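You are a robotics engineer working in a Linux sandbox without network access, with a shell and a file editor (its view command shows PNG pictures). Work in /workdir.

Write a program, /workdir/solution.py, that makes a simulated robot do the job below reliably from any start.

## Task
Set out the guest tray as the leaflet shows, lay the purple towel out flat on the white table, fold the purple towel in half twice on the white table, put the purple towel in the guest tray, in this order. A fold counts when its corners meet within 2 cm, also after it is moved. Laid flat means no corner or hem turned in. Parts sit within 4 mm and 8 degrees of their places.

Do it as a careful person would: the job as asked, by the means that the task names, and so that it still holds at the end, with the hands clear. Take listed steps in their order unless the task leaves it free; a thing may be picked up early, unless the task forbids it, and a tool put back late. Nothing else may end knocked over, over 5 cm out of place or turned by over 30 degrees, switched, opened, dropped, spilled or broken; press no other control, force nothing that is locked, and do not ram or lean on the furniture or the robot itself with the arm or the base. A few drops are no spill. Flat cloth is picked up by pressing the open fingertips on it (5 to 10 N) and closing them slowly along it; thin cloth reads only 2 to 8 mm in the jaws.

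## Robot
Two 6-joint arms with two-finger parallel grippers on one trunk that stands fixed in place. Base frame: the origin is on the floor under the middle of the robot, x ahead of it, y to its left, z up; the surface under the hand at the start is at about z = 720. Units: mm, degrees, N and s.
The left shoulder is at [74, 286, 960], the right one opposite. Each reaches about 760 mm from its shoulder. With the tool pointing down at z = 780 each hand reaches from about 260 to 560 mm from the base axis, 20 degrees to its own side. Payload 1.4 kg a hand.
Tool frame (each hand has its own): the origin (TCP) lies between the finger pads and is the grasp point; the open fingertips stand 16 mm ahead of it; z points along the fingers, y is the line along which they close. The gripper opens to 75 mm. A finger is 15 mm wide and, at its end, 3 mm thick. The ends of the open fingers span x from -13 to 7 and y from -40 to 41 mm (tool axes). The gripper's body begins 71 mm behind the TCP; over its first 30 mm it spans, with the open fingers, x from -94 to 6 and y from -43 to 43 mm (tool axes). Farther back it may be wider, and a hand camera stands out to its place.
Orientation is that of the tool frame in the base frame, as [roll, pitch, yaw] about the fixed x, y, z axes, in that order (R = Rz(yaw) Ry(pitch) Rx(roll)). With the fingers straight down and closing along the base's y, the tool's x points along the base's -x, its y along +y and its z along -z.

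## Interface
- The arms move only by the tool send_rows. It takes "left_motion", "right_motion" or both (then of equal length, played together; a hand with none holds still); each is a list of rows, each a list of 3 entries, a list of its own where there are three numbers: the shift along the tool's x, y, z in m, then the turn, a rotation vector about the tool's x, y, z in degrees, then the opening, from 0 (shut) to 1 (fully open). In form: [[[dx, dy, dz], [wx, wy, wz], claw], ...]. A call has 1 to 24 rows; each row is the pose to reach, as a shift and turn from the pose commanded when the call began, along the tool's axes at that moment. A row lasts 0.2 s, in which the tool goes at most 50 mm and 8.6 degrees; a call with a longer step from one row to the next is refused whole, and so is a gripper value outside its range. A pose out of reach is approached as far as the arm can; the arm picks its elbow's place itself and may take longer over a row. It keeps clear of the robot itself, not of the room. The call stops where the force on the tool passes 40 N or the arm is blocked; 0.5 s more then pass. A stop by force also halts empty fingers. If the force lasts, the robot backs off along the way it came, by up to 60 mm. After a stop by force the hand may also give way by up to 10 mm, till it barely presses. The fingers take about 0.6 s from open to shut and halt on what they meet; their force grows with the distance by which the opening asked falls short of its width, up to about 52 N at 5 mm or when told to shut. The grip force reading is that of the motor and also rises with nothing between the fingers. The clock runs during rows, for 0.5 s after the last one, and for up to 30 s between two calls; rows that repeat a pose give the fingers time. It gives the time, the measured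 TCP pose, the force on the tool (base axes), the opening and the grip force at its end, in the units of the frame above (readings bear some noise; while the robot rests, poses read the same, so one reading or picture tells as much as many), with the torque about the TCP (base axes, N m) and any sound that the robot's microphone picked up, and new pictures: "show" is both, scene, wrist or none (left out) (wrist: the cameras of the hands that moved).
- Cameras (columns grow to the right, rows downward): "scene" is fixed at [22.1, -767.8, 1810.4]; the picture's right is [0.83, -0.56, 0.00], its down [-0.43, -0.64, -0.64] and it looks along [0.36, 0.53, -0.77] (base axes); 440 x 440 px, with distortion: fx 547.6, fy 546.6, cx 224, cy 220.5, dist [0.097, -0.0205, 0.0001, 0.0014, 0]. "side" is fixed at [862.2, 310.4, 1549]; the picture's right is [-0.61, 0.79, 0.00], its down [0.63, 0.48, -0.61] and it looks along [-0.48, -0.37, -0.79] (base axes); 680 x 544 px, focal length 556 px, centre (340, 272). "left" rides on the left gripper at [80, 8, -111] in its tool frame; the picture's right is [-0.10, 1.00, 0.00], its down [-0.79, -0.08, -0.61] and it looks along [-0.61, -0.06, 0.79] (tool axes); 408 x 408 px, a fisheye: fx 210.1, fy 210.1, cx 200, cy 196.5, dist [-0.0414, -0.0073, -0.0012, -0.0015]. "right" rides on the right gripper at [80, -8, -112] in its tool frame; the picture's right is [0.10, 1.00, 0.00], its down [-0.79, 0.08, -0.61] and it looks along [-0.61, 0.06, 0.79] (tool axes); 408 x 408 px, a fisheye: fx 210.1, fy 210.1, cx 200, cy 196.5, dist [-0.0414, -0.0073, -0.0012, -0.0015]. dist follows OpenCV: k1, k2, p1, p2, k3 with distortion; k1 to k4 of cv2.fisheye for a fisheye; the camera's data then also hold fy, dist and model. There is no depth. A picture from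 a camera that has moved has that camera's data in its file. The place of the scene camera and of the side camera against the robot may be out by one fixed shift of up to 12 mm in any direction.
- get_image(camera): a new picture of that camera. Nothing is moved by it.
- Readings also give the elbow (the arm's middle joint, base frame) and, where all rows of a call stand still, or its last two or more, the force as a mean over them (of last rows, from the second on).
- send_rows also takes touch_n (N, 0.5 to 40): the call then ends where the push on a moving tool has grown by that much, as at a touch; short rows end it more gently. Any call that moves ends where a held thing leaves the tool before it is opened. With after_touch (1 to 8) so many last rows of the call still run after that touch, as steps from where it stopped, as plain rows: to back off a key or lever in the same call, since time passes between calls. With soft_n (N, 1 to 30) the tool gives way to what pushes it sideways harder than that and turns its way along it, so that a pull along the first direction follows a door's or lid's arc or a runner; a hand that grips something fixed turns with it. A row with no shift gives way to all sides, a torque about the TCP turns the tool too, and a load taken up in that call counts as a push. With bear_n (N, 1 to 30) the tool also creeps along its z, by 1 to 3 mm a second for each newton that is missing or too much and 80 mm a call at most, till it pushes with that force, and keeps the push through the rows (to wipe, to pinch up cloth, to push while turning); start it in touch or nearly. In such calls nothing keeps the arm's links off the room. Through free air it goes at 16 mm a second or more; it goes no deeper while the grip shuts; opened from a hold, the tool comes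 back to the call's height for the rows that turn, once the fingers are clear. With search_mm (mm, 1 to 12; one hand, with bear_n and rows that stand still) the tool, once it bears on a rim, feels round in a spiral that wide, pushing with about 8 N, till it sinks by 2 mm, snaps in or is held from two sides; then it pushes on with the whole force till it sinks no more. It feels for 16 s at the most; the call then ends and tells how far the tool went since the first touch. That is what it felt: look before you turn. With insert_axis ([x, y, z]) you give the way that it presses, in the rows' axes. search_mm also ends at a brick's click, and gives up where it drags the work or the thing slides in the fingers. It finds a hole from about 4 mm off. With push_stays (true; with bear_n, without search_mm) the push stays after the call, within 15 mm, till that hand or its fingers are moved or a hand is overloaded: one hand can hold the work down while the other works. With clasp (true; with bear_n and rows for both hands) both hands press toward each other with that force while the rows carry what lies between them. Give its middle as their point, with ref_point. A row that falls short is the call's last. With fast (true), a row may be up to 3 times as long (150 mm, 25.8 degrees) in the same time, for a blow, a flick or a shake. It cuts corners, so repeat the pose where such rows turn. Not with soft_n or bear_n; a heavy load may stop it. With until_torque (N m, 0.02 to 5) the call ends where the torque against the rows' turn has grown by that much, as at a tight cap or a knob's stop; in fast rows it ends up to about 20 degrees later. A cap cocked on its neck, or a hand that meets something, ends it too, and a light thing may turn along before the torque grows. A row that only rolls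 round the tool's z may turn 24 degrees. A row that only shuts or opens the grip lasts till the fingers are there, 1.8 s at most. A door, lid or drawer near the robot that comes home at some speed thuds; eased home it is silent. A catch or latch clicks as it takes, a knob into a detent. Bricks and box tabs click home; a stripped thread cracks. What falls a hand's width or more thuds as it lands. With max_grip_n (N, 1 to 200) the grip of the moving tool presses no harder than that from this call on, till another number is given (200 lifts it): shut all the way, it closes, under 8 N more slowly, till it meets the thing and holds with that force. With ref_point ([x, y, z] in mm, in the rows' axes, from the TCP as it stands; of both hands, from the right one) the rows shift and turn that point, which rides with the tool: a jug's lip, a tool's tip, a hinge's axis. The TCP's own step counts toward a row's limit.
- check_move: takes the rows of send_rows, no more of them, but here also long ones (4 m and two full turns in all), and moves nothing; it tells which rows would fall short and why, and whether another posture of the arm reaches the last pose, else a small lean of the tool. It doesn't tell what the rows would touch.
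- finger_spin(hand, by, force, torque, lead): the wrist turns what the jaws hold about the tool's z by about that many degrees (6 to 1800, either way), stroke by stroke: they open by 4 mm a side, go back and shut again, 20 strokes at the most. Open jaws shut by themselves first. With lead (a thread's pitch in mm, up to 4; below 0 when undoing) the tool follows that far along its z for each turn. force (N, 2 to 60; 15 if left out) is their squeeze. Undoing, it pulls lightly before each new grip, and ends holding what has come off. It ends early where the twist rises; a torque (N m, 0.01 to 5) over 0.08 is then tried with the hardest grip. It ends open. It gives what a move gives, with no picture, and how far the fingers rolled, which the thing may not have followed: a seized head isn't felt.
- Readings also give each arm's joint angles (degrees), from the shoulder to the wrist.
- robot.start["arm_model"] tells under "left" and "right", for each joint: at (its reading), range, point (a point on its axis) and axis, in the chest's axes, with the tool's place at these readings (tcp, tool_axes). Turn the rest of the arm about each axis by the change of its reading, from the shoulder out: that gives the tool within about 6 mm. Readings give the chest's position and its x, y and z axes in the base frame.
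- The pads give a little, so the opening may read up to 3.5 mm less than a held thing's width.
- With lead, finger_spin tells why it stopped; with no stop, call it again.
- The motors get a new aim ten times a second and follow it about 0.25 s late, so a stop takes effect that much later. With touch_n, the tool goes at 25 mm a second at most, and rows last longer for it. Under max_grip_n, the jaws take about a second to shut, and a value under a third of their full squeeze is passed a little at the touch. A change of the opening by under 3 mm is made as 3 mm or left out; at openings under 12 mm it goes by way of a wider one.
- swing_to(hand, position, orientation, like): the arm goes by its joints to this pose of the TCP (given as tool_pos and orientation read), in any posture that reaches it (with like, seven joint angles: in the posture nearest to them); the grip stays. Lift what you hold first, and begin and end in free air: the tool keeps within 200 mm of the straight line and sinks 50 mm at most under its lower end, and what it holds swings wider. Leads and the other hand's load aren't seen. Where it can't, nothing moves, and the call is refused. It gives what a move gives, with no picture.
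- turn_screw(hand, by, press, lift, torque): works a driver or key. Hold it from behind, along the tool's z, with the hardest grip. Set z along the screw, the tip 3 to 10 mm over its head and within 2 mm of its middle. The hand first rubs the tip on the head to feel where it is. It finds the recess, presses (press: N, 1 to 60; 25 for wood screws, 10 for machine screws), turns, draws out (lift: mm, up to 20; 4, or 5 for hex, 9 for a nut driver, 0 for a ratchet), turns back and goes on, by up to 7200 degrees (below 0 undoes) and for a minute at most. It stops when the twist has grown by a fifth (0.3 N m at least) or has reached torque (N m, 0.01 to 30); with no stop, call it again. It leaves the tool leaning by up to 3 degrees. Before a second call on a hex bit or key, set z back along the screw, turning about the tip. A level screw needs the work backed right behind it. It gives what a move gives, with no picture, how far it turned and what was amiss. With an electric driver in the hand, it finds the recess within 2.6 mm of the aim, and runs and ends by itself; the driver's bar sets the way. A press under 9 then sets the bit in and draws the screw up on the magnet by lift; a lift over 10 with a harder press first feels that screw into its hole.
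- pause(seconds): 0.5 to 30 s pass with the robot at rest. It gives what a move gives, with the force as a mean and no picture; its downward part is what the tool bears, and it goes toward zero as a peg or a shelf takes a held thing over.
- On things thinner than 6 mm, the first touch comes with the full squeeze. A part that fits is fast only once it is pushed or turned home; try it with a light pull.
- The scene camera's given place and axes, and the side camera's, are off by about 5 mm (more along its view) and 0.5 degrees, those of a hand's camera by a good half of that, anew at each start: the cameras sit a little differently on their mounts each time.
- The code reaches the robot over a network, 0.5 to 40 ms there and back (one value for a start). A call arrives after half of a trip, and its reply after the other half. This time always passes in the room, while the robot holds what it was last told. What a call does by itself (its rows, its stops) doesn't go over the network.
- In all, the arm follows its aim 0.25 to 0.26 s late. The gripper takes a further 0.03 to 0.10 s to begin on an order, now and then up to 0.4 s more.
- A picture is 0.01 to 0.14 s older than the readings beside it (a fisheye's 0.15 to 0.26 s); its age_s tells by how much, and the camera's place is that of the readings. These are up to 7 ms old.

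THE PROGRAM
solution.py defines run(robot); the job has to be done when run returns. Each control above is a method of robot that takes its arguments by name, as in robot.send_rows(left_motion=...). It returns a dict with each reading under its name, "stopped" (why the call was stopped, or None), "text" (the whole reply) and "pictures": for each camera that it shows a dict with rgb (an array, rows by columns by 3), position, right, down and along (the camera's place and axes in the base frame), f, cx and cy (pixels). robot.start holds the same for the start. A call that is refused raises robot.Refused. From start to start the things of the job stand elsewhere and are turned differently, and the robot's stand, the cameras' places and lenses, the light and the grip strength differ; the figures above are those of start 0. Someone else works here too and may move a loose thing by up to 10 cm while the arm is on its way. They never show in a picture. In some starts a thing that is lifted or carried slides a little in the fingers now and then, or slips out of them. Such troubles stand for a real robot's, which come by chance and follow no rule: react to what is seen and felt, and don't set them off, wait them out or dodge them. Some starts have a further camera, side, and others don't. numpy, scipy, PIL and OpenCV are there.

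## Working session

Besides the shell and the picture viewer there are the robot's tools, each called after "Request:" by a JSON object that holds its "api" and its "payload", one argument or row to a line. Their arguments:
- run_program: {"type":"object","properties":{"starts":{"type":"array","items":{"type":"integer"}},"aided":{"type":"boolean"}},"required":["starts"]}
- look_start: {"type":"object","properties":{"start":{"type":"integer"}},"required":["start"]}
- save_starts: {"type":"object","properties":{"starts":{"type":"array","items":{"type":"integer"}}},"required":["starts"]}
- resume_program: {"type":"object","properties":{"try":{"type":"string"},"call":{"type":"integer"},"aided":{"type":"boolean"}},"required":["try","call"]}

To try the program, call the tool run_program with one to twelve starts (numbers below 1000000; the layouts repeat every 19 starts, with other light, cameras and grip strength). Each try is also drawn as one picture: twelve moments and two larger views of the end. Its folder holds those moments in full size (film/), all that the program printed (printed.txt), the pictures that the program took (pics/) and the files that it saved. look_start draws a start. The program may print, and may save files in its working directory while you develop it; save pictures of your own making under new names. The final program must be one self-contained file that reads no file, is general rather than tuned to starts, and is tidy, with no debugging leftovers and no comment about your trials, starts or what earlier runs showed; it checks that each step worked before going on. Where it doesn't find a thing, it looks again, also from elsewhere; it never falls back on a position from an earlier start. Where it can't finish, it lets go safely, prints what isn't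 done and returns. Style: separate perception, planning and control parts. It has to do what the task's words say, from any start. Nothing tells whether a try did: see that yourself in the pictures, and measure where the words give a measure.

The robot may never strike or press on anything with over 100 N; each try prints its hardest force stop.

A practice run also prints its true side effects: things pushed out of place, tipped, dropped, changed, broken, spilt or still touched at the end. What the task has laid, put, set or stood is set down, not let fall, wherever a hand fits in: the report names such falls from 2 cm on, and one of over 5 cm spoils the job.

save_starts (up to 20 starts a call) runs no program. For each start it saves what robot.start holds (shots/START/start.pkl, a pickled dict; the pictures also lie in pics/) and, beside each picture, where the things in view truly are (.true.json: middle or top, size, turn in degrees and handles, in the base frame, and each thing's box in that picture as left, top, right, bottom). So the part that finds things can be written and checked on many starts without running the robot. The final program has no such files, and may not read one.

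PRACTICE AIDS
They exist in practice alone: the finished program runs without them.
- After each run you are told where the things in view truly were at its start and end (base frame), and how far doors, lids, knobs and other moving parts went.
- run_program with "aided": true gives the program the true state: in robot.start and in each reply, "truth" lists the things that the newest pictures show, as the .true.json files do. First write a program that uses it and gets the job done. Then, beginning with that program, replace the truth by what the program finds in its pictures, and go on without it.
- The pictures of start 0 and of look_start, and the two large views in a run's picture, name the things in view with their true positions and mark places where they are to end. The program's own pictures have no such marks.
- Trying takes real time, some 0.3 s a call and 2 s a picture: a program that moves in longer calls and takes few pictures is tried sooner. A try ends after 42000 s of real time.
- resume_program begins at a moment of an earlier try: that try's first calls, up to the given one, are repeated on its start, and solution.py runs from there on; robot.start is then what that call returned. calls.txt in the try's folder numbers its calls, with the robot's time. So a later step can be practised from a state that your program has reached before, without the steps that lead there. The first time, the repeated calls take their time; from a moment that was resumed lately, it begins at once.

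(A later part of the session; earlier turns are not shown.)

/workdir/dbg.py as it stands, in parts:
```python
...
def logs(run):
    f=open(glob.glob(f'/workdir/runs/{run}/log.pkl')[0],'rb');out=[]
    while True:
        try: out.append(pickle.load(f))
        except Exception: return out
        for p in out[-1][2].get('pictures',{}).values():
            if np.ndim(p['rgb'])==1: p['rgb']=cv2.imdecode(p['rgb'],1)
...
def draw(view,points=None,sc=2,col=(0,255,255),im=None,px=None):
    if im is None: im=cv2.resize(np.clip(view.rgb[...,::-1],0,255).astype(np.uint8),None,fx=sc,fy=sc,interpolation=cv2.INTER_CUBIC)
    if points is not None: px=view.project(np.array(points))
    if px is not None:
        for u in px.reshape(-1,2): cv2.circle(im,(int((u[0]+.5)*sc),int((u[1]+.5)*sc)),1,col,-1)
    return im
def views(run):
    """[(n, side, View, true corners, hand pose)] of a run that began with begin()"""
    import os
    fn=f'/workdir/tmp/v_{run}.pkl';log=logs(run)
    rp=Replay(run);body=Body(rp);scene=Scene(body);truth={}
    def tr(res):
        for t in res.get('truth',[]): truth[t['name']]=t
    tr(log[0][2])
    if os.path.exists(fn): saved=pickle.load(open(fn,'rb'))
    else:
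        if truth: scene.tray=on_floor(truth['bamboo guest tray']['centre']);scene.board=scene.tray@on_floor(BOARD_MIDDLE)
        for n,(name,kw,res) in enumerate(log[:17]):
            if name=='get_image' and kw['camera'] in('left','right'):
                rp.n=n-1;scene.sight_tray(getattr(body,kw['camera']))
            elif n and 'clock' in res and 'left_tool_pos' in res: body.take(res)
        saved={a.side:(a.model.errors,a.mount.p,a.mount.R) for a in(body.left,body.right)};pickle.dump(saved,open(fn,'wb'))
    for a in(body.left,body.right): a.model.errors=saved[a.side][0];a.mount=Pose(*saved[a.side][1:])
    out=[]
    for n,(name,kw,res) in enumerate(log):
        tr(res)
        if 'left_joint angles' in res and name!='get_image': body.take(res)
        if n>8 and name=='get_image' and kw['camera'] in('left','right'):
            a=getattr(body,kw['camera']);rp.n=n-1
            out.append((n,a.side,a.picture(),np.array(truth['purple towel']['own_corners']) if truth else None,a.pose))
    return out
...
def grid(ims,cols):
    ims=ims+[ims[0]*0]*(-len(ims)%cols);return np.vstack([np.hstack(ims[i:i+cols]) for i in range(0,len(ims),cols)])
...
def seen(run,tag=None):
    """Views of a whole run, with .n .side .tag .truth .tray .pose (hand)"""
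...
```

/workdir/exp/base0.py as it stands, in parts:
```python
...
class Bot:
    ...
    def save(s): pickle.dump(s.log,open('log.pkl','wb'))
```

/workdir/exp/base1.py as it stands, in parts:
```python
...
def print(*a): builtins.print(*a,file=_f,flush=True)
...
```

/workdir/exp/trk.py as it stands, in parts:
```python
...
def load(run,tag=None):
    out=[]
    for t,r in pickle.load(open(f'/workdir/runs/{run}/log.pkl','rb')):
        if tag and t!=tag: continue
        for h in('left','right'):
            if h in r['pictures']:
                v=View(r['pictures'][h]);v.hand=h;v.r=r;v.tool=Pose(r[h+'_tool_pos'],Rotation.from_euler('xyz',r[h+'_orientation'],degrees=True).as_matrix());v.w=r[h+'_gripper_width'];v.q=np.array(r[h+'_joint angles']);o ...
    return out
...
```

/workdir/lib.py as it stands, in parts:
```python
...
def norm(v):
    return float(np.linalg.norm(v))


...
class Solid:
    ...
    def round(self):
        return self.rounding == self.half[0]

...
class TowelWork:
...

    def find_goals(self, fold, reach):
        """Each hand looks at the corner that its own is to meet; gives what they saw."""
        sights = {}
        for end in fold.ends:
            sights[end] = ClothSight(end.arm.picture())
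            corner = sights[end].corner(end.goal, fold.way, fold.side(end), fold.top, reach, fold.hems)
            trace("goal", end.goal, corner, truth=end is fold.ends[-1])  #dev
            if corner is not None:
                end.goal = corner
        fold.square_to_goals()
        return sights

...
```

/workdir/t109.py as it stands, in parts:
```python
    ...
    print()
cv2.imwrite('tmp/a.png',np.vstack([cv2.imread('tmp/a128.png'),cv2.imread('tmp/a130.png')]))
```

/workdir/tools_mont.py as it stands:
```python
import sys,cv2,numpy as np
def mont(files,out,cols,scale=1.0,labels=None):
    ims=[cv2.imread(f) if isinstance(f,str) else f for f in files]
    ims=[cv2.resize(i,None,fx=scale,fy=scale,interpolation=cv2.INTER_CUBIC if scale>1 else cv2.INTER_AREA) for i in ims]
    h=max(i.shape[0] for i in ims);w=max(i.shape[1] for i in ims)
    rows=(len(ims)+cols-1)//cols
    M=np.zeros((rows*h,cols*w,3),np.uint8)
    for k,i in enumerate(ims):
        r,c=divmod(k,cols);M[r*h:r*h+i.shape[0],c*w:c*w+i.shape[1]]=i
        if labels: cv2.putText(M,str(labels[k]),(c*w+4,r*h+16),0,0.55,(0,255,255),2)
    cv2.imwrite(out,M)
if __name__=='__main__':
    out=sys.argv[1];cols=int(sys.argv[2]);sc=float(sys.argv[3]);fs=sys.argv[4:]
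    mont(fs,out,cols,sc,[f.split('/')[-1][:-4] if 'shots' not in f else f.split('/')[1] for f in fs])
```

```bash
cd /workdir && awk '/TOWEL TURNED/{p=1} /TOWEL FOLD2/{print; p=0} p' runs/041_start168/out.txt | sed -E 's/^#([0-9]+) t=[0-9]+ w=[0-9]+ /\1 /' | cut -c1-170; ls runs/041_start168/ runs/036_start95 runs/045_start171; du -sh runs; df -h /workdir | tail -1
```

```text
95 TOWEL TURNED [[292, 135, 726], [564, 156, 723], [566, 154, 728], [314, 135, 735]] sides [272   5 252  23] top 750.0 open 0.51
99 corner [292,137] [295,118] TRUE [[292,135,726],[564,156,723],[566,154,728],[314,135,735]] 0.51
100 corner [287,346] [283,346] TRUE [[292,135,726],[564,156,723],[566,154,728],[314,135,735]] 0.51
103 touched [306,145,726] [-1,0,7] | [296,320,725] [0,0,1] |
104 pressed [306,144,724] [0,-2,15] | [296,321,723] [1,0,9] |
105 pressed [305,144,724] [0,-1,14] | [296,321,723] [-1,1,10] |
106 pinched [321,149,724] [-3,-2,11] 6.2 | [308,318,724] [-2,0,7] 7.2 |
109 goal [454,144] [486,188]
110 goal [439,361] [470,382] TRUE [[283,147,825],[478,170,723],[482,171,728],[286,145,836]] 0.39
112 goal [486,188] [480,172]
113 goal [470,382] [476,381] TRUE [[396,193,785],[474,169,723],[478,169,728],[398,190,797]] 0.27
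113 short right loop 11.7 stripe None tip 79 28 783 w 5.3
113 short left loop 29.6 stripe None tip 82 26 780 w 7.0
114 low [-4,-2,0] [1,0,2]
115 low [0,2,0] [1,0,2]
116 goal [480,172] [478,169]
117 goal [476,381] None TRUE [[440,192,750],[474,167,723],[478,168,728],[441,188,761]] 0.25
117 short right loop 27.6 stripe None tip 34 27 747 w 5.3
117 short left loop -8.7 stripe None tip 35 27 747 w 7.0
122 survey [[479,183],[486,379],[354,377],[345,167]] [135,132] [210,196] TRUE [[475,186,750],[473,166,723],[477,166,728],[481,184,735]] 0.25
122 TOWEL FOLD2 [[475, 186, 750], [473, 166, 723], [477, 166, 728], [481, 184, 735]] sides [33  6 19 16] top 760.0 open 0.25
runs/036_start95:
calls.txt
film.png
log.pkl
out.txt
printed.txt
solution.py
state104.pkl

runs/041_start168/:
calls.txt
film
film.png
log.pkl
out.txt
pics
printed.txt
solution.py
state146.pkl

runs/045_start171:
calls.txt
film
film.png
log.pkl
out.txt
pics
printed.txt
solution.py
state247.pkl
state278.pkl
state298.pkl
state322.pkl
state346.pkl
views.pkl
10G	runs
/dev/vda        252G   15G   68G  18% /
```

```bash
cd /workdir && cat > t100.py <<'E'
import sys,re,glob,numpy as np
np.set_printoptions(precision=1,suppress=True,linewidth=200)
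def pts(l): return [np.array(eval(x),float) for x in re.findall(r'(\[-?\d+,-?\d+\])',l.split('TRUE')[0])]
def tru(l): return np.array(eval(l.split('TRUE ')[1].split(' ')[0]),float)
R=[]
for run in '032 033 034 035 036 039 040 041 045'.split():
  for fn in sorted(glob.glob(f'runs/{run}_start*/out.txt')):
    L=open(fn).read().split('\n')
    try: a=next(i for i,l in enumerate(L) if 'TOWEL TURNED' in l);b=next(i for i,l in enumerate(L) if 'TOWEL FOLD2' in l)
    except StopIteration: continue
    S=L[a:b];T=np.array(eval(re.search(r'(\[\[.*?\]\])',L[a])[1]),float);F=np.array(eval(re.search(r'(\[\[.*?\]\])',L[b])[1]),float)
    v=(T[1]-T[0])[:2];v/=np.linalg.norm(v);A=np.array([[v[1],-v[0]],v]).T   # u hemward, v onward
    P=[l for l in S if ' pinched ' in l];c=[l for l in S if ' corner ' in l];G=[l for l in S if ' goal ' in l]
    cr=pts(c[0]);ce=(cr[-1]-T[0,:2])@A;sv=(cr[0]-T[0,:2])@A
    tip=np.array(eval(re.search(r'(\[.*?\])',P[0])[1]),float);pr=[l for l in S if ' pressed ' in l][0];ptip=np.array(eval(re.search(r'(\[.*?\])',pr)[1]),float)
    g=pts(G[2])[-1];H=tru(G[3]);ge=(g-H[1,:2])@A
    lo=(tru(G[5])[0]-tru(G[5])[1])[:2]@A if len(G)>5 else np.zeros(2)*np.nan
    w=[float(x) for x in re.findall(r'\] (\S+) \|',P[0])]
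    R.append([int(run),int(fn.split('start')[1][:-8]),len(P),*sv,*ce,*((ptip[:2]-T[0,:2])@A),*((tip[:2]-T[0,:2])@A),*ge,*((H[0]-H[1])[:2]@A),*lo,*((F[0]-F[1])[:2]@A),*((F[3]-F[2])[:2]@A),w[0],(T[3]-T[0])[:2]@v,(T[3]-T[0])[:2]@A[:,0],F[0,2]-720,np.degrees(np.arctan2(v[1],v[0])),len(cr)])
R=np.array(R);np.save('tmp/f2.npy',R)
N='run start np survey_u survey_v corner_u corner_v press_u press_v pinch_u pinch_v goal_u goal_v hov_u hov_v low_u low_v fin_u fin_v in_u in_v w bT uT z hd seen'.split()
for k,n in enumerate(N): print(n,'%.1f sd %.1f'%(np.nanmean(R[:,k]),np.nanstd(R[:,k])),end=' | ')
print()
def reg(y,xs,sel):
    X=np.c_[np.ones(sel.sum()),R[sel][:,[N.index(x) for x in xs]]];Y=R[sel,N.index(y)];c=np.linalg.lstsq(X,Y,rcond=None)[0];r=Y-X@c
    print(y,'sd %.1f'%Y.std(),'~',dict(zip(['1']+xs,c.round(2).tolist())),'res %.1f n %d'%(r.std(),sel.sum()))
ok=(R[:,2]==1)&~np.isnan(R[:,15])
reg('fin_u',['low_u'],ok);reg('fin_u',['hov_u'],ok);reg('fin_v',['low_v'],ok);reg('fin_v',['low_v','z'],ok);reg('fin_u',['corner_u','goal_u'],ok);reg('fin_u',['pinch_u','goal_u'],ok);reg('fin_v',['corner_v','goal_v'],ok);reg('fin_v',['press_v','goal_v','w','bT'],ok);reg('fin_v',['pinch_v','goal_v','w','bT','low_v'],ok)
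print(np.sort(R[:,5]).round());print(np.sort(R[:,3]).round());print(np.sort(R[:,11]).round());print(np.sort(R[:,12]).round())
E
python t100.py
```

```text
run 37.2 sd 4.0 | start 101.2 sd 48.7 | np 1.2 sd 0.5 | survey_u -2.8 sd 4.6 | survey_v 1.1 sd 1.2 | corner_u -0.8 sd 5.3 | corner_v 0.2 sd 1.4 | press_u -25.2 sd 5.8 | press_v 11.4 sd 1.8 | pinch_u -29.9 sd 6.1 | pinch_v 29.2 sd 3.1 | goal_u -0.0 sd 7.6 | goal_v 3.7 sd 5.4 | hov_u -20.5 sd 9.9 | hov_v -81.6 sd 7.6 | low_u -13.6 sd 8.9 | low_v -41.4 sd 7.6 | fin_u -0.5 sd 8.1 | fin_v -1.8 sd 8.0 | in_u -0.7 sd 7.3 | in_v -2.5 sd 8.1 | w 7.4 sd 1.1 | bT 24.4 sd 6.4 | uT -0.0 sd 3.3 | z 26.5 sd 3.9 | hd 5.4 sd 1.8 | seen 2.0 sd 0.1 | 
fin_u sd 7.7 ~ {'1': 9.63, 'low_u': 0.75} res 5.0 n 79
fin_u sd 7.7 ~ {'1': 11.77, 'hov_u': 0.63} res 6.5 n 79
fin_v sd 7.5 ~ {'1': 27.55, 'low_v': 0.69} res 5.6 n 79
fin_v sd 7.5 ~ {'1': 14.15, 'low_v': 0.68, 'z': 0.48} res 5.4 n 79
fin_u sd 7.7 ~ {'1': -0.55, 'corner_u': -0.76, 'goal_u': 0.76} res 4.1 n 79
fin_u sd 7.7 ~ {'1': -18.91, 'pinch_u': -0.63, 'goal_u': 0.79} res 4.2 n 79
fin_v sd 7.5 ~ {'1': -5.68, 'corner_v': -0.71, 'goal_v': 1.11} res 4.7 n 79
fin_v sd 7.5 ~ {'1': -2.19, 'press_v': -0.46, 'goal_v': 1.12, 'w': 0.24, 'bT': -0.01} res 4.7 n 79
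fin_v sd 7.5 ~ {'1': 35.68, 'pinch_v': -0.75, 'goal_v': 0.77, 'w': 0.26, 'bT': -0.11, 'low_v': 0.41} res 3.7 n 79
[-19. -12. -11. -11. -11.  -9.  -9.  -7.  -7.  -7.  -7.  -7.  -6.  -6.  -5.  -5.  -5.  -5.  -5.  -5.  -5.  -4.  -4.  -4.  -4.  -3.  -3.  -3.  -3.  -3.  -3.  -2.  -2.  -2.  -2.  -2.  -2.  -2.  -2.
  -2.  -2.  -2.  -2.  -2.  -2.  -1.  -1.  -1.  -1.  -1.  -1.  -1.  -1.  -1.  -1.  -1.  -0.  -0.  -0.   0.   0.   0.   0.   0.   0.   0.   1.   1.   1.   1.   1.   1.   1.   1.   2.   2.   2.   2.
   2.   2.   2.   2.   2.   2.   2.   2.   3.   3.   3.   3.   3.   3.   3.   3.   4.   4.   4.   5.   5.   7.   8.  13.  14.  16.  17.]
[-13. -13. -13. -13. -12. -12. -12. -12. -12. -12. -12. -12. -11. -11. -11. -10. -10.  -9.  -9.  -8.  -6.  -6.  -6.  -5.  -5.  -5.  -5.  -5.  -4.  -4.  -4.  -4.  -3.  -3.  -3.  -3.  -3.  -3.  -2.
  -2.  -2.  -2.  -2.  -2.  -2.  -2.  -2.  -1.  -1.  -1.  -1.  -1.  -1.  -1.  -1.  -1.  -1.  -1.  -1.  -1.  -1.  -1.  -1.  -1.  -1.   0.   0.   0.   0.   0.   0.   0.   0.   0.   0.   0.   0.   0.
   0.   0.   0.   0.   0.   0.   0.   0.   1.   1.   1.   1.   1.   1.   1.   1.   1.   1.   1.   2.   2.   2.   3.   3.   3.   3.   4.]
[-10. -10.  -9.  -9.  -9.  -9.  -8.  -8.  -8.  -8.  -7.  -7.  -7.  -7.  -7.  -7.  -6.  -6.  -6.  -6.  -6.  -6.  -6.  -5.  -5.  -5.  -5.  -5.  -5.  -5.  -5.  -5.  -5.  -4.  -4.  -4.  -4.  -4.  -4.
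  -3.  -3.  -3.  -3.  -3.  -3.  -3.  -3.  -3.  -2.  -2.  -2.  -2.  -2.  -1.  -1.  -1.  -1.  -1.  -1.  -1.  -0.  -0.  -0.  -0.   0.   0.   0.   1.   1.   1.   1.   1.   2.   2.   2.   2.   2.   2.
   2.   3.   3.   3.   4.   4.   4.   4.   5.   5.   5.   6.   7.   7.   7.   7.   8.   9.  11.  11.  15.  20.  21.  24.  24.  25.  26.]
[-14. -14.  -8.  -8.  -5.  -5.  -4.  -4.  -3.  -3.  -2.  -2.  -2.  -2.  -2.  -2.  -2.  -2.  -1.  -1.  -1.  -1.  -1.  -1.  -0.  -0.   0.   0.   1.   1.   1.   1.   1.   1.   1.   1.   1.   1.   2.
   2.   2.   3.   3.   3.   4.   4.   4.   4.   4.   4.   4.   4.   4.   5.   5.   5.   5.   5.   5.   6.   6.   6.   6.   6.   6.   6.   6.   6.   6.   6.   6.   6.   6.   7.   7.   7.   7.   7.
   7.   7.   7.   8.   8.   8.   8.   8.   9.   9.   9.   9.   9.   9.   9.  10.  10.  10.  11.  11.  11.  11.  12.  13.  14.  14.  15.]
```

```bash
cd /workdir && python - <<'E'
import numpy as np
np.set_printoptions(precision=0,suppress=True,linewidth=200)
R=np.load('tmp/f2.npy')
print('run start survey_u corner_u goal_u goal_v fin_u fin_v')
for r in R[R[:,0]>=40]: print(r[[0,1,3,5,11,12,17,18]],end=' ')
print();print(R[np.abs(R[:,11])>12][:,[0,1,3,5,11,12,17,18]])
E
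cat > t101.py <<'E'
from dbg import *
import sys
ims=[]
for s in sys.argv[1:]:
    V=[v for v in seen(f'045_start{s}','find_goals') if v.side=='right']
    for v in V[-2:]:
        C=np.array(v.truth['purple towel']['own_corners']);im=draw(v,C[[1]],sc=1.2,col=(0,0,255));im=draw(v,C[[2]],sc=1.2,im=im,col=(0,255,0));cv2.putText(im,f'{s} {v.n}',(5,20),0,.6,(0,255,255),2);ims.append(im)
cv2.imwrite('tmp/a.png',grid(ims,4))
E
python t101.py 171 172 175 180
```

```text
run start survey_u corner_u goal_u goal_v fin_u fin_v
[ 40. 133.  -3.  -4.  -5.   7.  -8.   4.] [ 40. 135.  -8.  -3.  -4.   4.  -2.  -2.] [ 40. 136.   0.  -1.  -5.   5.  -5.   1.] [ 40. 137.  -4.  -1.  21.   3.   7.   3.] [ 40. 138.   0.   2.  -9.   9.  -8.  -3.] [ 40. 139.  -1.  -2. -10.  12.  -7.   7.] [ 40. 140.  -4.   2.  -4.   9.  -7.  11.] [ 40. 141.  -2.   1.  -0.   9.  -1.   7.] [ 40. 142. -12.   0.  -8.   8. -13.  17.] [ 40. 146.  -3.  -1.   2.   6.   7.  -2.] [ 40. 149.   0.  -2.  -5.  14.  -5.   5.] [ 41. 152.   1.  -5.  -3.   3.   1.  -2.] [ 41. 153.  -2.  -5.  24.   1.  11.   2.] [ 41. 154.   1.  -2.  -8.   8. -21.   3.] [ 41. 155.  -1.  -2.  -6.   3.  -5.  -3.] [ 41. 156.   1.  -5.  -3.  -2.   0.   0.] [ 41. 157.   4.  16.  -9.  15. -28.  11.] [ 41. 159.  -1.  -7.  -6.  10.  -1.   6.] [ 41. 161.  -6. -11.  -5.   7.  -4.   7.] [ 41. 162.   0.  -3.  -5.   5.  -2.  -3.] [ 41. 167. -12.  -0. -10.   4.  -4.  11.] [ 41. 168.  -2.  17.  -3.   6. -20.   4.] [ 41. 169.  -2.   3.  -6.  -2.  -8.  -9.] [ 45. 171. -11.  -1.   0.   4.   6. -10.] [ 45. 172.   0.  -0.   1.   4.   4. -13.] [ 45. 173.   0.  -2.   2.  -4.  -1.  -4.] [ 45. 174. -13.  -1.   2.  -1.   5.  -4.] [ 45. 175. -11.  -2.   2.  -4.  -1. -13.] [ 45. 176.  -3.   2.  -0.  -2.   5. -24.] [ 45. 177. -13.  -2.  -0.  -1.   4. -12.] [ 45. 178.  -1.   1.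   4.   2.   1.  -0.] [ 45. 179. -12.   2.   4.  -1.   8.  -5.] [ 45. 180. -10.  -0.   2.   2.   5.  -6.] [ 45. 182.   2.  -1.   1.  -2.   9.  -9.] 
[[ 32.  24.   1.   2.  20. -14.  13. -14.]
 [ 33.  48. -13.   4.  26.  -8.   9.  -7.]
 [ 35.  81.   0.   3.  24. -14.   7. -24.]
 [ 35.  84.  -5.   1.  25.   5.  -0.   6.]
 [ 39. 119.   2.   2.  15.  -8.   1.  -5.]
 [ 40. 137.  -4.  -1.  21.   3.   7.   3.]
 [ 41. 153.  -2.  -5.  24.   1.  11.   2.]]
```

View /workdir/tmp/a.png

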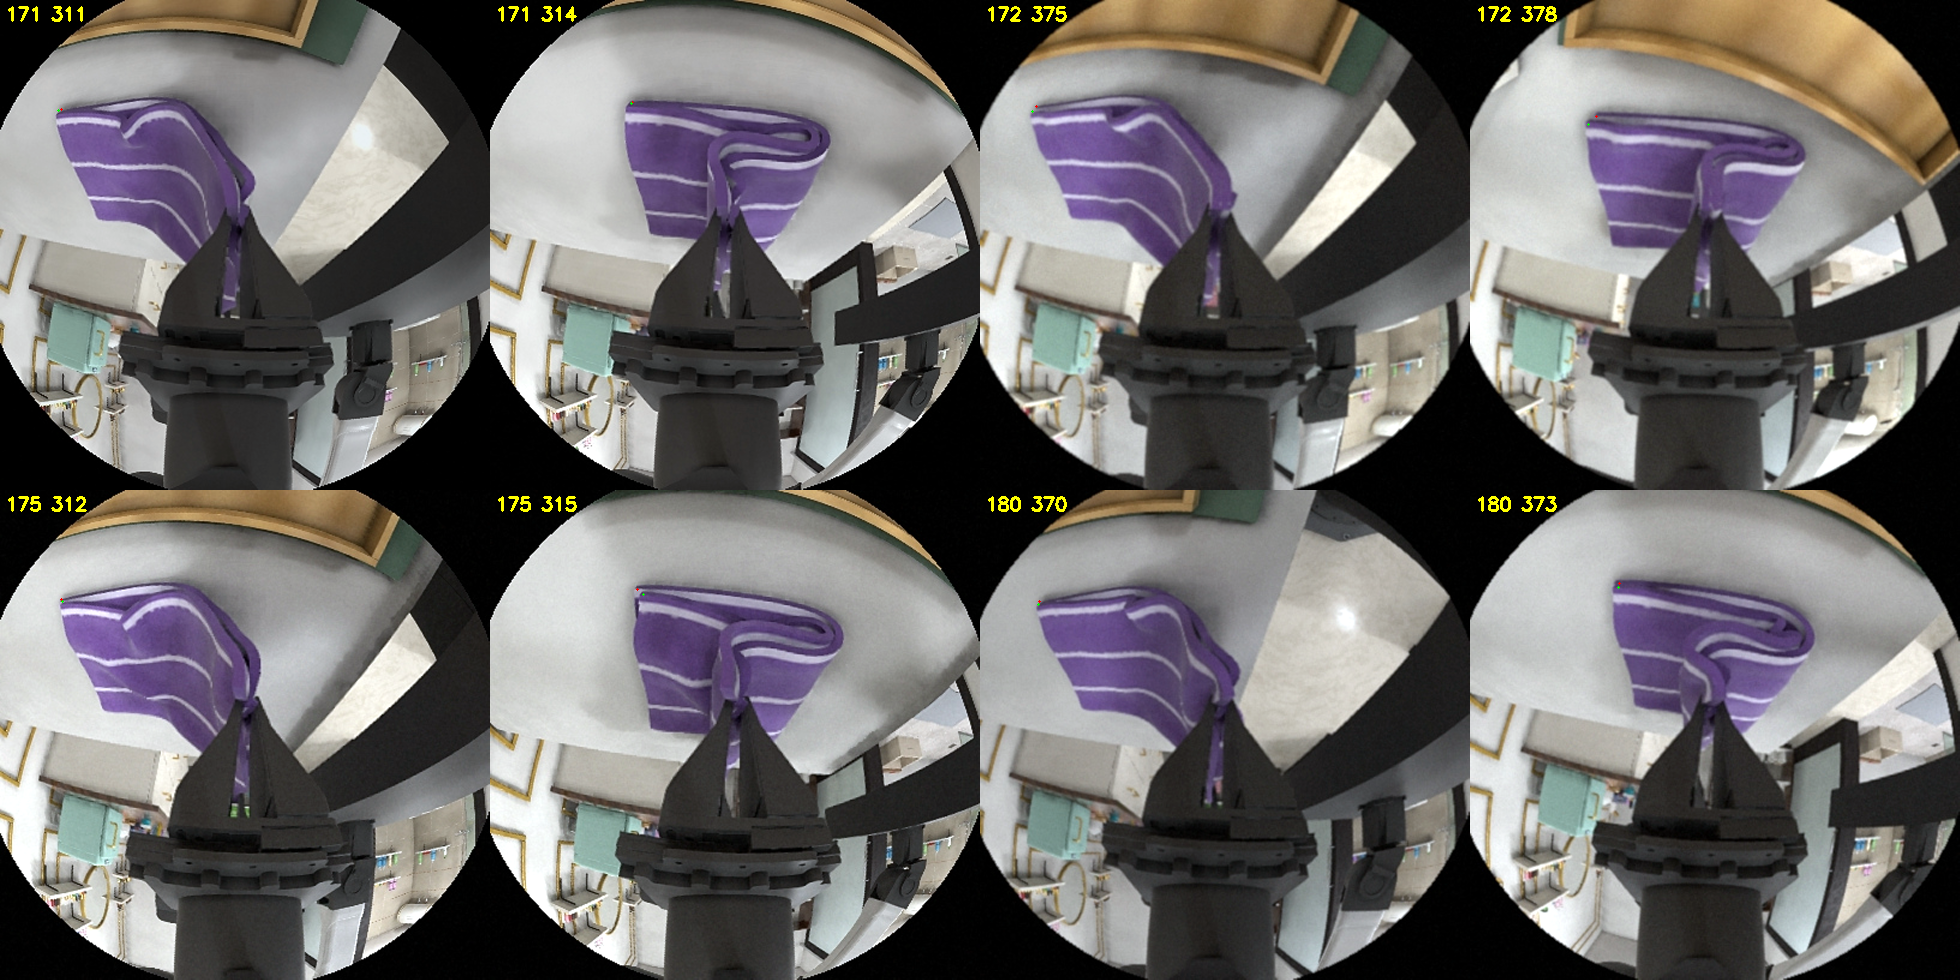

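```bash
cd /workdir && for d in runs/041_start*; do echo "== ${d##*start}"; awk '/^use C/{p=1} p' $d/out.txt | grep -E "pressed|pinched| over " | sed -E 's/^#([0-9]+) t=[0-9]+ w=[0-9]+ //' | awk '/pressed/{l=$0;next} {if(l)print l; l=""; print}' | cut -c1-170; done; for s in 172 174 175 176; do echo == $s;  awk '/TOWEL STACKED/{p=1} p' runs/045_start$s/out.txt | grep -E "STACKED| held | over | down " | sed -E 's/^#([0-9]+) t=[0-9]+ w=[0-9]+ //' | cut -c1-170; done
```

```text
== 152
pressed [272,175,729] [-1,-2,10] | [447,219,727] [1,0,9] |
pinched [297,184,731] [-2,-2,12] 9.1 | [427,213,730] [2,1,9] 8.9 |
pressed [446,220,728] [0,0,6] |
pinched [429,214,730] [2,0,9] 8.2 |
pressed [447,219,727] [2,0,9] |
pinched [427,212,730] [1,1,11] 7.8 |
over [337,-125,875] 8.2 [468,-122,876] 6.8 [-4,3,-1] [1,1,-1] TRUE [[449,-78,898],[440,-70,738],[481,-77,873],[479,-86,883]] 0.19
== 153
pressed [276,171,728] [-1,-1,9] | [444,214,724] [0,0,8] |
pinched [297,182,731] [-2,-2,10] 11.0 | [424,206,728] [0,0,10] 7.2 |
pressed [446,214,724] [0,0,9] |
pinched [425,208,728] [2,1,10] 8.1 |
pressed [446,214,724] [1,0,8] |
pinched [425,207,728] [1,0,10] 8.1 |
over [288,-125,870] 10.4 [418,-122,875] 7.2 [-2,2,0] [1,0,0] TRUE [[420,-80,907],[380,-63,737],[431,-74,868],[429,-87,888]] 0.18
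== 154
pressed [428,136,722] [-1,-3,11] | [269,185,725] [-2,1,16] |
pinched [411,144,725] [0,-1,12] 12.0 | [295,174,727] [-3,2,16] 10.6 |
over [409,-177,866] 11.1 [297,-171,871] 9.9 [0,2,0] [0,0,0] TRUE [[407,-137,906],[430,-163,858],[432,-142,870],[430,-137,894]] 0.19
== 155
pressed [430,78,724] [0,-2,12] | [265,137,727] [-2,2,17] |
pinched [413,91,730] [1,0,12] 11.0 | [295,123,729] [-3,3,18] 9.0 |
over [412,-273,875] 10.7 [294,-273,879] 8.7 [0,1,0] [-2,1,-1] TRUE [[414,-233,919],[436,-237,874],[437,-234,885],[423,-237,910]] 0.19
== 156
pressed [429,120,722] [-2,-5,10] | [260,168,726] [-2,3,19] |
pinched [414,129,726] [2,-2,12] 9.1 | [287,157,729] [-4,2,17] 10.4 |
pressed [430,119,723] [-2,-3,8] |
pinched [411,132,729] [1,1,10] 9.1 |
pressed [428,120,722] [-1,-3,9] |
pinched [410,130,727] [1,0,10] 10.4 |
over [411,-179,871] 10.1 [292,-170,871] 9.6 [-1,2,-1] [-2,1,0] TRUE [[413,-123,905],[447,-156,858],[439,-138,868],[423,-130,903]] 0.2
== 157
pressed [426,100,728] [0,-2,12] | [278,138,725] [-4,4,18] |
pinched [414,107,732] [2,-1,13] 11.2 | [307,126,730] [-3,4,19] 11.2 |
over [402,-225,872] 10.5 [305,-222,873] 10.2 [0,1,-1] [-2,0,-1] TRUE [[401,-187,910],[412,-191,851],[423,-188,874],[412,-190,905]] 0.18
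== 159
pressed [278,236,727] [-2,-2,9] | [447,278,725] [0,0,8] |
pinched [303,247,730] [-2,-3,10] 8.8 | [425,269,731] [0,0,12] 11.0 |
over [294,-75,875] 7.7 [416,-73,875] 11.0 [-2,0,-1] [0,0,-1] TRUE [[416,-25,914],[431,-40,866],[434,-39,881],[419,-27,908]] 0.2
== 161
pressed [301,224,726] [-3,-4,10] | [476,267,727] [1,1,9] |
pinched [326,232,729] [-2,-3,9] 8.7 | [453,260,733] [0,1,11] 12.3 |
over [391,-75,877] 8.4 [518,-74,877] 11.5 [-5,2,-2] [1,0,-1] TRUE [[507,-18,891],[532,-42,863],[532,-34,870],[517,-26,893]] 0.19
== 162
pressed [431,97,723] [0,-1,11] | [261,139,726] [-4,2,15] |
pinched [413,106,730] [1,-1,14] 10.4 | [289,129,729] [-4,3,17] 10.1 |
over [414,-223,873] 9.8 [293,-222,875] 9.4 [-1,4,-1] [-1,1,-1] TRUE [[416,-184,910],[432,-190,863],[434,-182,877],[421,-192,901]] 0.2
== 167
pressed [437,98,725] [1,0,10] | [265,138,727] [-3,3,16] |
pinched [421,106,728] [2,0,11] 9.6 | [294,126,730] [-3,1,14] 12.1 |
pressed [438,97,724] [-1,-2,9] |
pinched [423,105,729] [2,0,11] 9.6 |
pressed [437,96,725] [-2,-3,10] |
pinched [420,105,729] [1,-1,10] 10.2 |
over [465,-224,876] 9.3 [345,-223,876] 11.5 [-1,3,-1] [-3,1,-1] TRUE [[464,-169,901],[491,-193,858],[487,-188,879],[487,-179,884]] 0.19
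== 168
pressed [277,234,726] [-3,-4,13] | [439,278,726] [-1,1,11] |
pinched [304,244,730] [-1,-3,12] 8.6 | [419,270,731] [0,0,11] 11.5 |
over [296,-75,873] 7.9 [411,-72,872] 11.3 [-3,1,-2] [0,0,-1] TRUE [[403,-36,912],[417,-41,847],[418,-39,864],[415,-27,899]] 0.19
== 169
pressed [433,90,726] [1,-1,11] | [265,139,727] [-2,2,17] |
pinched [416,99,730] [2,0,11] 8.0 | [291,127,730] [-2,2,13] 11.2 |
pressed [433,91,726] [3,0,10] |
pinched [416,98,729] [2,0,11] 8.8 |
pressed [433,91,726] [-2,-3,9] |
pinched [413,99,730] [1,0,11] 7.2 |
over [414,-224,876] 6.8 [294,-221,875] 10.4 [-1,4,-1] [-3,0,-1] TRUE [[418,-184,906],[398,-187,737],[429,-179,886],[424,-189,896]] 0.19
== 172
TOWEL STACKED [[477, 171, 745], [477, 184, 723], [474, 193, 728], [476, 168, 735]] sides [25 10 26 10] top 755.0 open 0.27
held [429,145,737] 11.0 [310,178,732] 8.3 [-1,2,5] [-2,-2,4] TRUE [[456,178,769],[462,175,751],[455,191,761],[452,174,760]] 0.21
over [426,-161,876] 10.2 [303,-161,877] 8.2 [0,1,0] [1,1,0] TRUE [[440,-114,900],[446,-117,882],[427,-104,891],[436,-122,893]] 0.2
down [429,-62,762] 10.2 [302,-67,759] 8.3 [1,0,1] [-2,-2,-1] TRUE [[443,-14,775],[449,-23,761],[430,-6,765],[439,-23,770]] 0.2
== 174
TOWEL STACKED [[458, 119, 738], [452, 122, 723], [449, 120, 728], [455, 122, 734]] sides [16  6  8  5] top 755.0 open 0.26
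held [415,86,736] 10.1 [292,106,736] 11.4 [0,-1,0] [0,0,3] TRUE [[423,132,781],[451,111,725],[447,117,736],[455,112,740]] 0.21
over [409,-263,875] 8.2 [287,-263,876] 11.2 [-1,4,-2] [-3,1,0] TRUE [[408,-210,913],[438,-229,858],[426,-223,869],[438,-227,875]] 0.2
down [410,-166,757] 8.2 [287,-170,758] 11.2 [2,-2,1] [-2,-1,2] TRUE [[408,-107,777],[438,-140,737],[427,-134,743],[437,-136,746]] 0.2
== 175
TOWEL STACKED [[458, 157, 738], [457, 168, 723], [453, 164, 729], [456, 148, 733]] sides [18  8 16 10] top 754.0 open 0.27
held [418,129,738] 10.8 [295,164,736] 10.2 [0,0,2] [2,0,1] TRUE [[453,160,754],[455,160,727],[448,170,737],[447,149,757]] 0.21
over [416,-174,875] 10.5 [291,-172,878] 10.2 [-2,2,0] [0,0,-1] TRUE [[430,-125,893],[432,-124,863],[424,-121,874],[429,-139,898]] 0.2
down [421,-74,759] 10.5 [292,-80,755] 10.2 [1,-2,0] [-1,-2,1] TRUE [[438,-29,761],[441,-37,738],[431,-27,744],[437,-40,770]] 0.2
== 176
TOWEL STACKED [[459, 115, 734], [454, 132, 723], [402, 141, 740], [453, 125, 733]] sides [20 55 53 11] top 755.0 open 0.26
held [407,91,740] 9.9 [285,104,734] 10.7 [0,-1,1] [1,1,3] TRUE [[437,129,757],[444,130,730],[390,141,744],[438,128,739]] 0.2
over [415,-302,881] 9.6 [302,-298,877] 10.7 [-2,3,-1] [-2,0,0] TRUE [[435,-256,885],[444,-258,861],[392,-259,843],[439,-261,871]] 0.18
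down [420,-210,755] 9.3 [298,-207,756] 10.7 [0,-2,1] [-1,-1,4] TRUE [[435,-165,746],[439,-166,737],[389,-179,758],[439,-171,742]] 0.19
```

```bash
cd /workdir && cat > t102.py <<'E'
from dbg import *
import sys,re
ims=[]
for s in sys.argv[1:]:
    log=logs(s);L=open(f'runs/{s}/out.txt').read().split('\n')
    for tag in(' held ',' over '):
        n=int(next(l for l in L if tag in l).split()[0][1:]);p=log[n][2]['pictures'];k=list(p)[0]
        im=np.ascontiguousarray(np.asarray(p[k]['rgb'])[...,::-1]);im=cv2.resize(im,(408,408));cv2.putText(im,f'{s[9:]}{tag}{k}',(5,20),0,.6,(0,255,255),2);ims.append(im)
cv2.imwrite('tmp/a.png',grid(ims,4))
E
python t102.py 041_start152 041_start169 041_start159 041_start162 045_start172 045_start174
```

```text
(no output)
```

View /workdir/tmp/a.png

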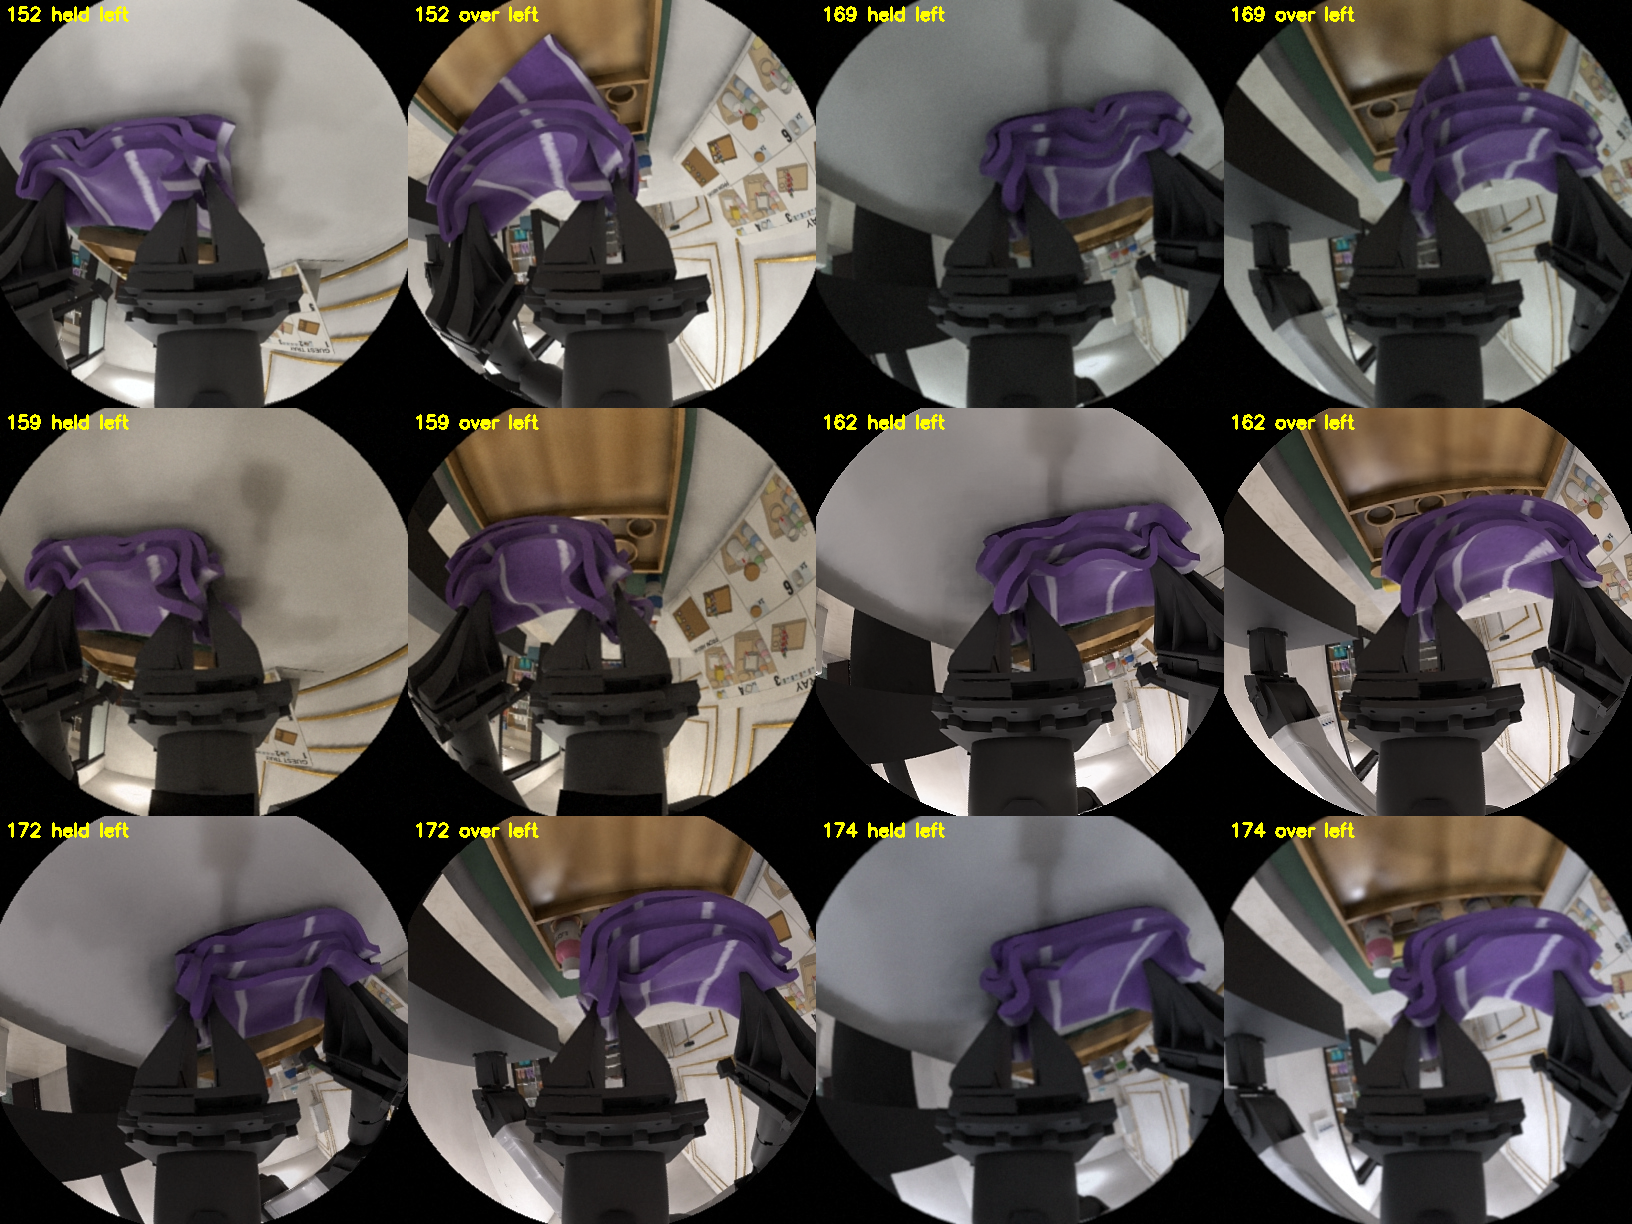

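```bash
cd /workdir && cat > t103.py <<'E'
import sys,re,glob,numpy as np
np.set_printoptions(precision=1,suppress=True,linewidth=200)
A=[]
for run in sys.argv[1:]:
  for fn in sorted(glob.glob(f'runs/{run}_start*/out.txt')):
    T={};hd=None
    for l in open(fn):
        if ' survey ' in l and 'STACKED' not in T: C=np.array(eval(l.split('survey ')[1].split(' ')[0]),float);u=C[0]+C[1]-C[2]-C[3];u/=np.linalg.norm(u)
        m=re.search(r'TOWEL (\w+) (\[\[.*?\]\])',l)
        if m: T[m[1]]=np.array(eval(m[2]),float)
    if 'END' not in T or 'STACKED' not in T: continue
    S=(T['STACKED'][[2,3,0]]-T['STACKED'][1])[:,:2]@np.array([u,[-u[1],u[0]]]).T;E=(T['END'][[2,3,0]]-T['END'][1])[:,:2]
    print(fn.split('start')[1][:-8],'hd %3d'%np.degrees(np.arctan2(u[1],u[0])),'S',S.round().astype(int).tolist(),'shift',(E-S).round().astype(int).tolist())
    if np.abs(E-S).max()<30: A.append(E-S)
print(np.mean(A,0).tolist(),np.std(A,0).round(1).tolist())
R=np.load('tmp/folds.npy');S=R[(R[:,14]==1)&(abs(R[:,5])<15)&(R[:,2]<28)]
for n,y in(('c3-c0',S[:,8]-S[:,9]),('c2',S[:,7])):
    X=np.c_[np.ones(len(S)),S[:,2],-S[:,4]];c=np.linalg.lstsq(X,y,rcond=None)[0];print(n,'1,b,a',c,(y-X@c).std())
E
python t103.py 041 045
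```

```text
152 hd  14 S [[0, 2], [-1, 5], [1, 1]] shift [[50, 62], [59, 54], [54, 60]]
153 hd  13 S [[-5, 5], [2, 5], [8, 1]] shift [[43, 15], [52, 9], [51, 16]]
154 hd -18 S [[-5, 9], [-11, 10], [-18, 3]] shift [[-1, 5], [2, 6], [11, 4]]
155 hd -18 S [[0, 2], [-6, -5], [-7, -1]] shift [[-3, 0], [2, 2], [-1, 6]]
156 hd -14 S [[-2, 1], [-4, -2], [-4, 4]] shift [[-8, 11], [-5, 11], [-11, 12]]
157 hd -15 S [[-7, 14], [-21, 4], [-27, 6]] shift [[16, 2], [33, 4], [37, 6]]
159 hd  13 S [[-5, 6], [-4, 6], [-3, 9]] shift [[-2, -2], [-3, 0], [0, -1]]
161 hd  12 S [[-1, 6], [-3, 10], [-4, 9]] shift [[-6, 4], [-6, 5], [-7, 5]]
162 hd -13 S [[-2, 7], [-2, -10], [-2, 0]] shift [[-3, 3], [-4, 7], [-7, 8]]
167 hd -12 S [[-2, 0], [-2, 9], [-5, 9]] shift [[-2, -2], [-4, -2], [-6, 4]]
168 hd  14 S [[-2, 7], [-20, 10], [-20, 4]] shift [[-4, -3], [-1, 0], [0, 2]]
169 hd -15 S [[-1, -4], [-5, -13], [-5, -12]] shift [[5, 9], [15, 8], [10, 16]]
172 hd -15 S [[-5, 8], [3, -16], [3, -13]] shift [[-9, 1], [-5, 11], [-5, 15]]
174 hd -11 S [[-3, -3], [3, 1], [6, -2]] shift [[-9, 2], [0, 8], [2, 8]]
175 hd -16 S [[-3, -5], [5, -19], [4, -10]] shift [[-4, 9], [3, 14], [0, 14]]
176 hd  -8 S [[-53, 1], [0, -7], [8, -16]] shift [[-3, -11], [2, 5], [0, 16]]
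[[-3.8781353858974725, 1.9851681358587432], [-0.4610768096769557, 5.763550016628979], [-1.1556022739631358, 8.40212897203387]] [[3.6, 5.7], [5.4, 4.6], [6.1, 5.4]]
c3-c0 1,b,a [23.5 -1.  -0.1] 5.602818499124463
c2 1,b,a [ 1.9  0.1 -1.1] 2.1832170848171177
```

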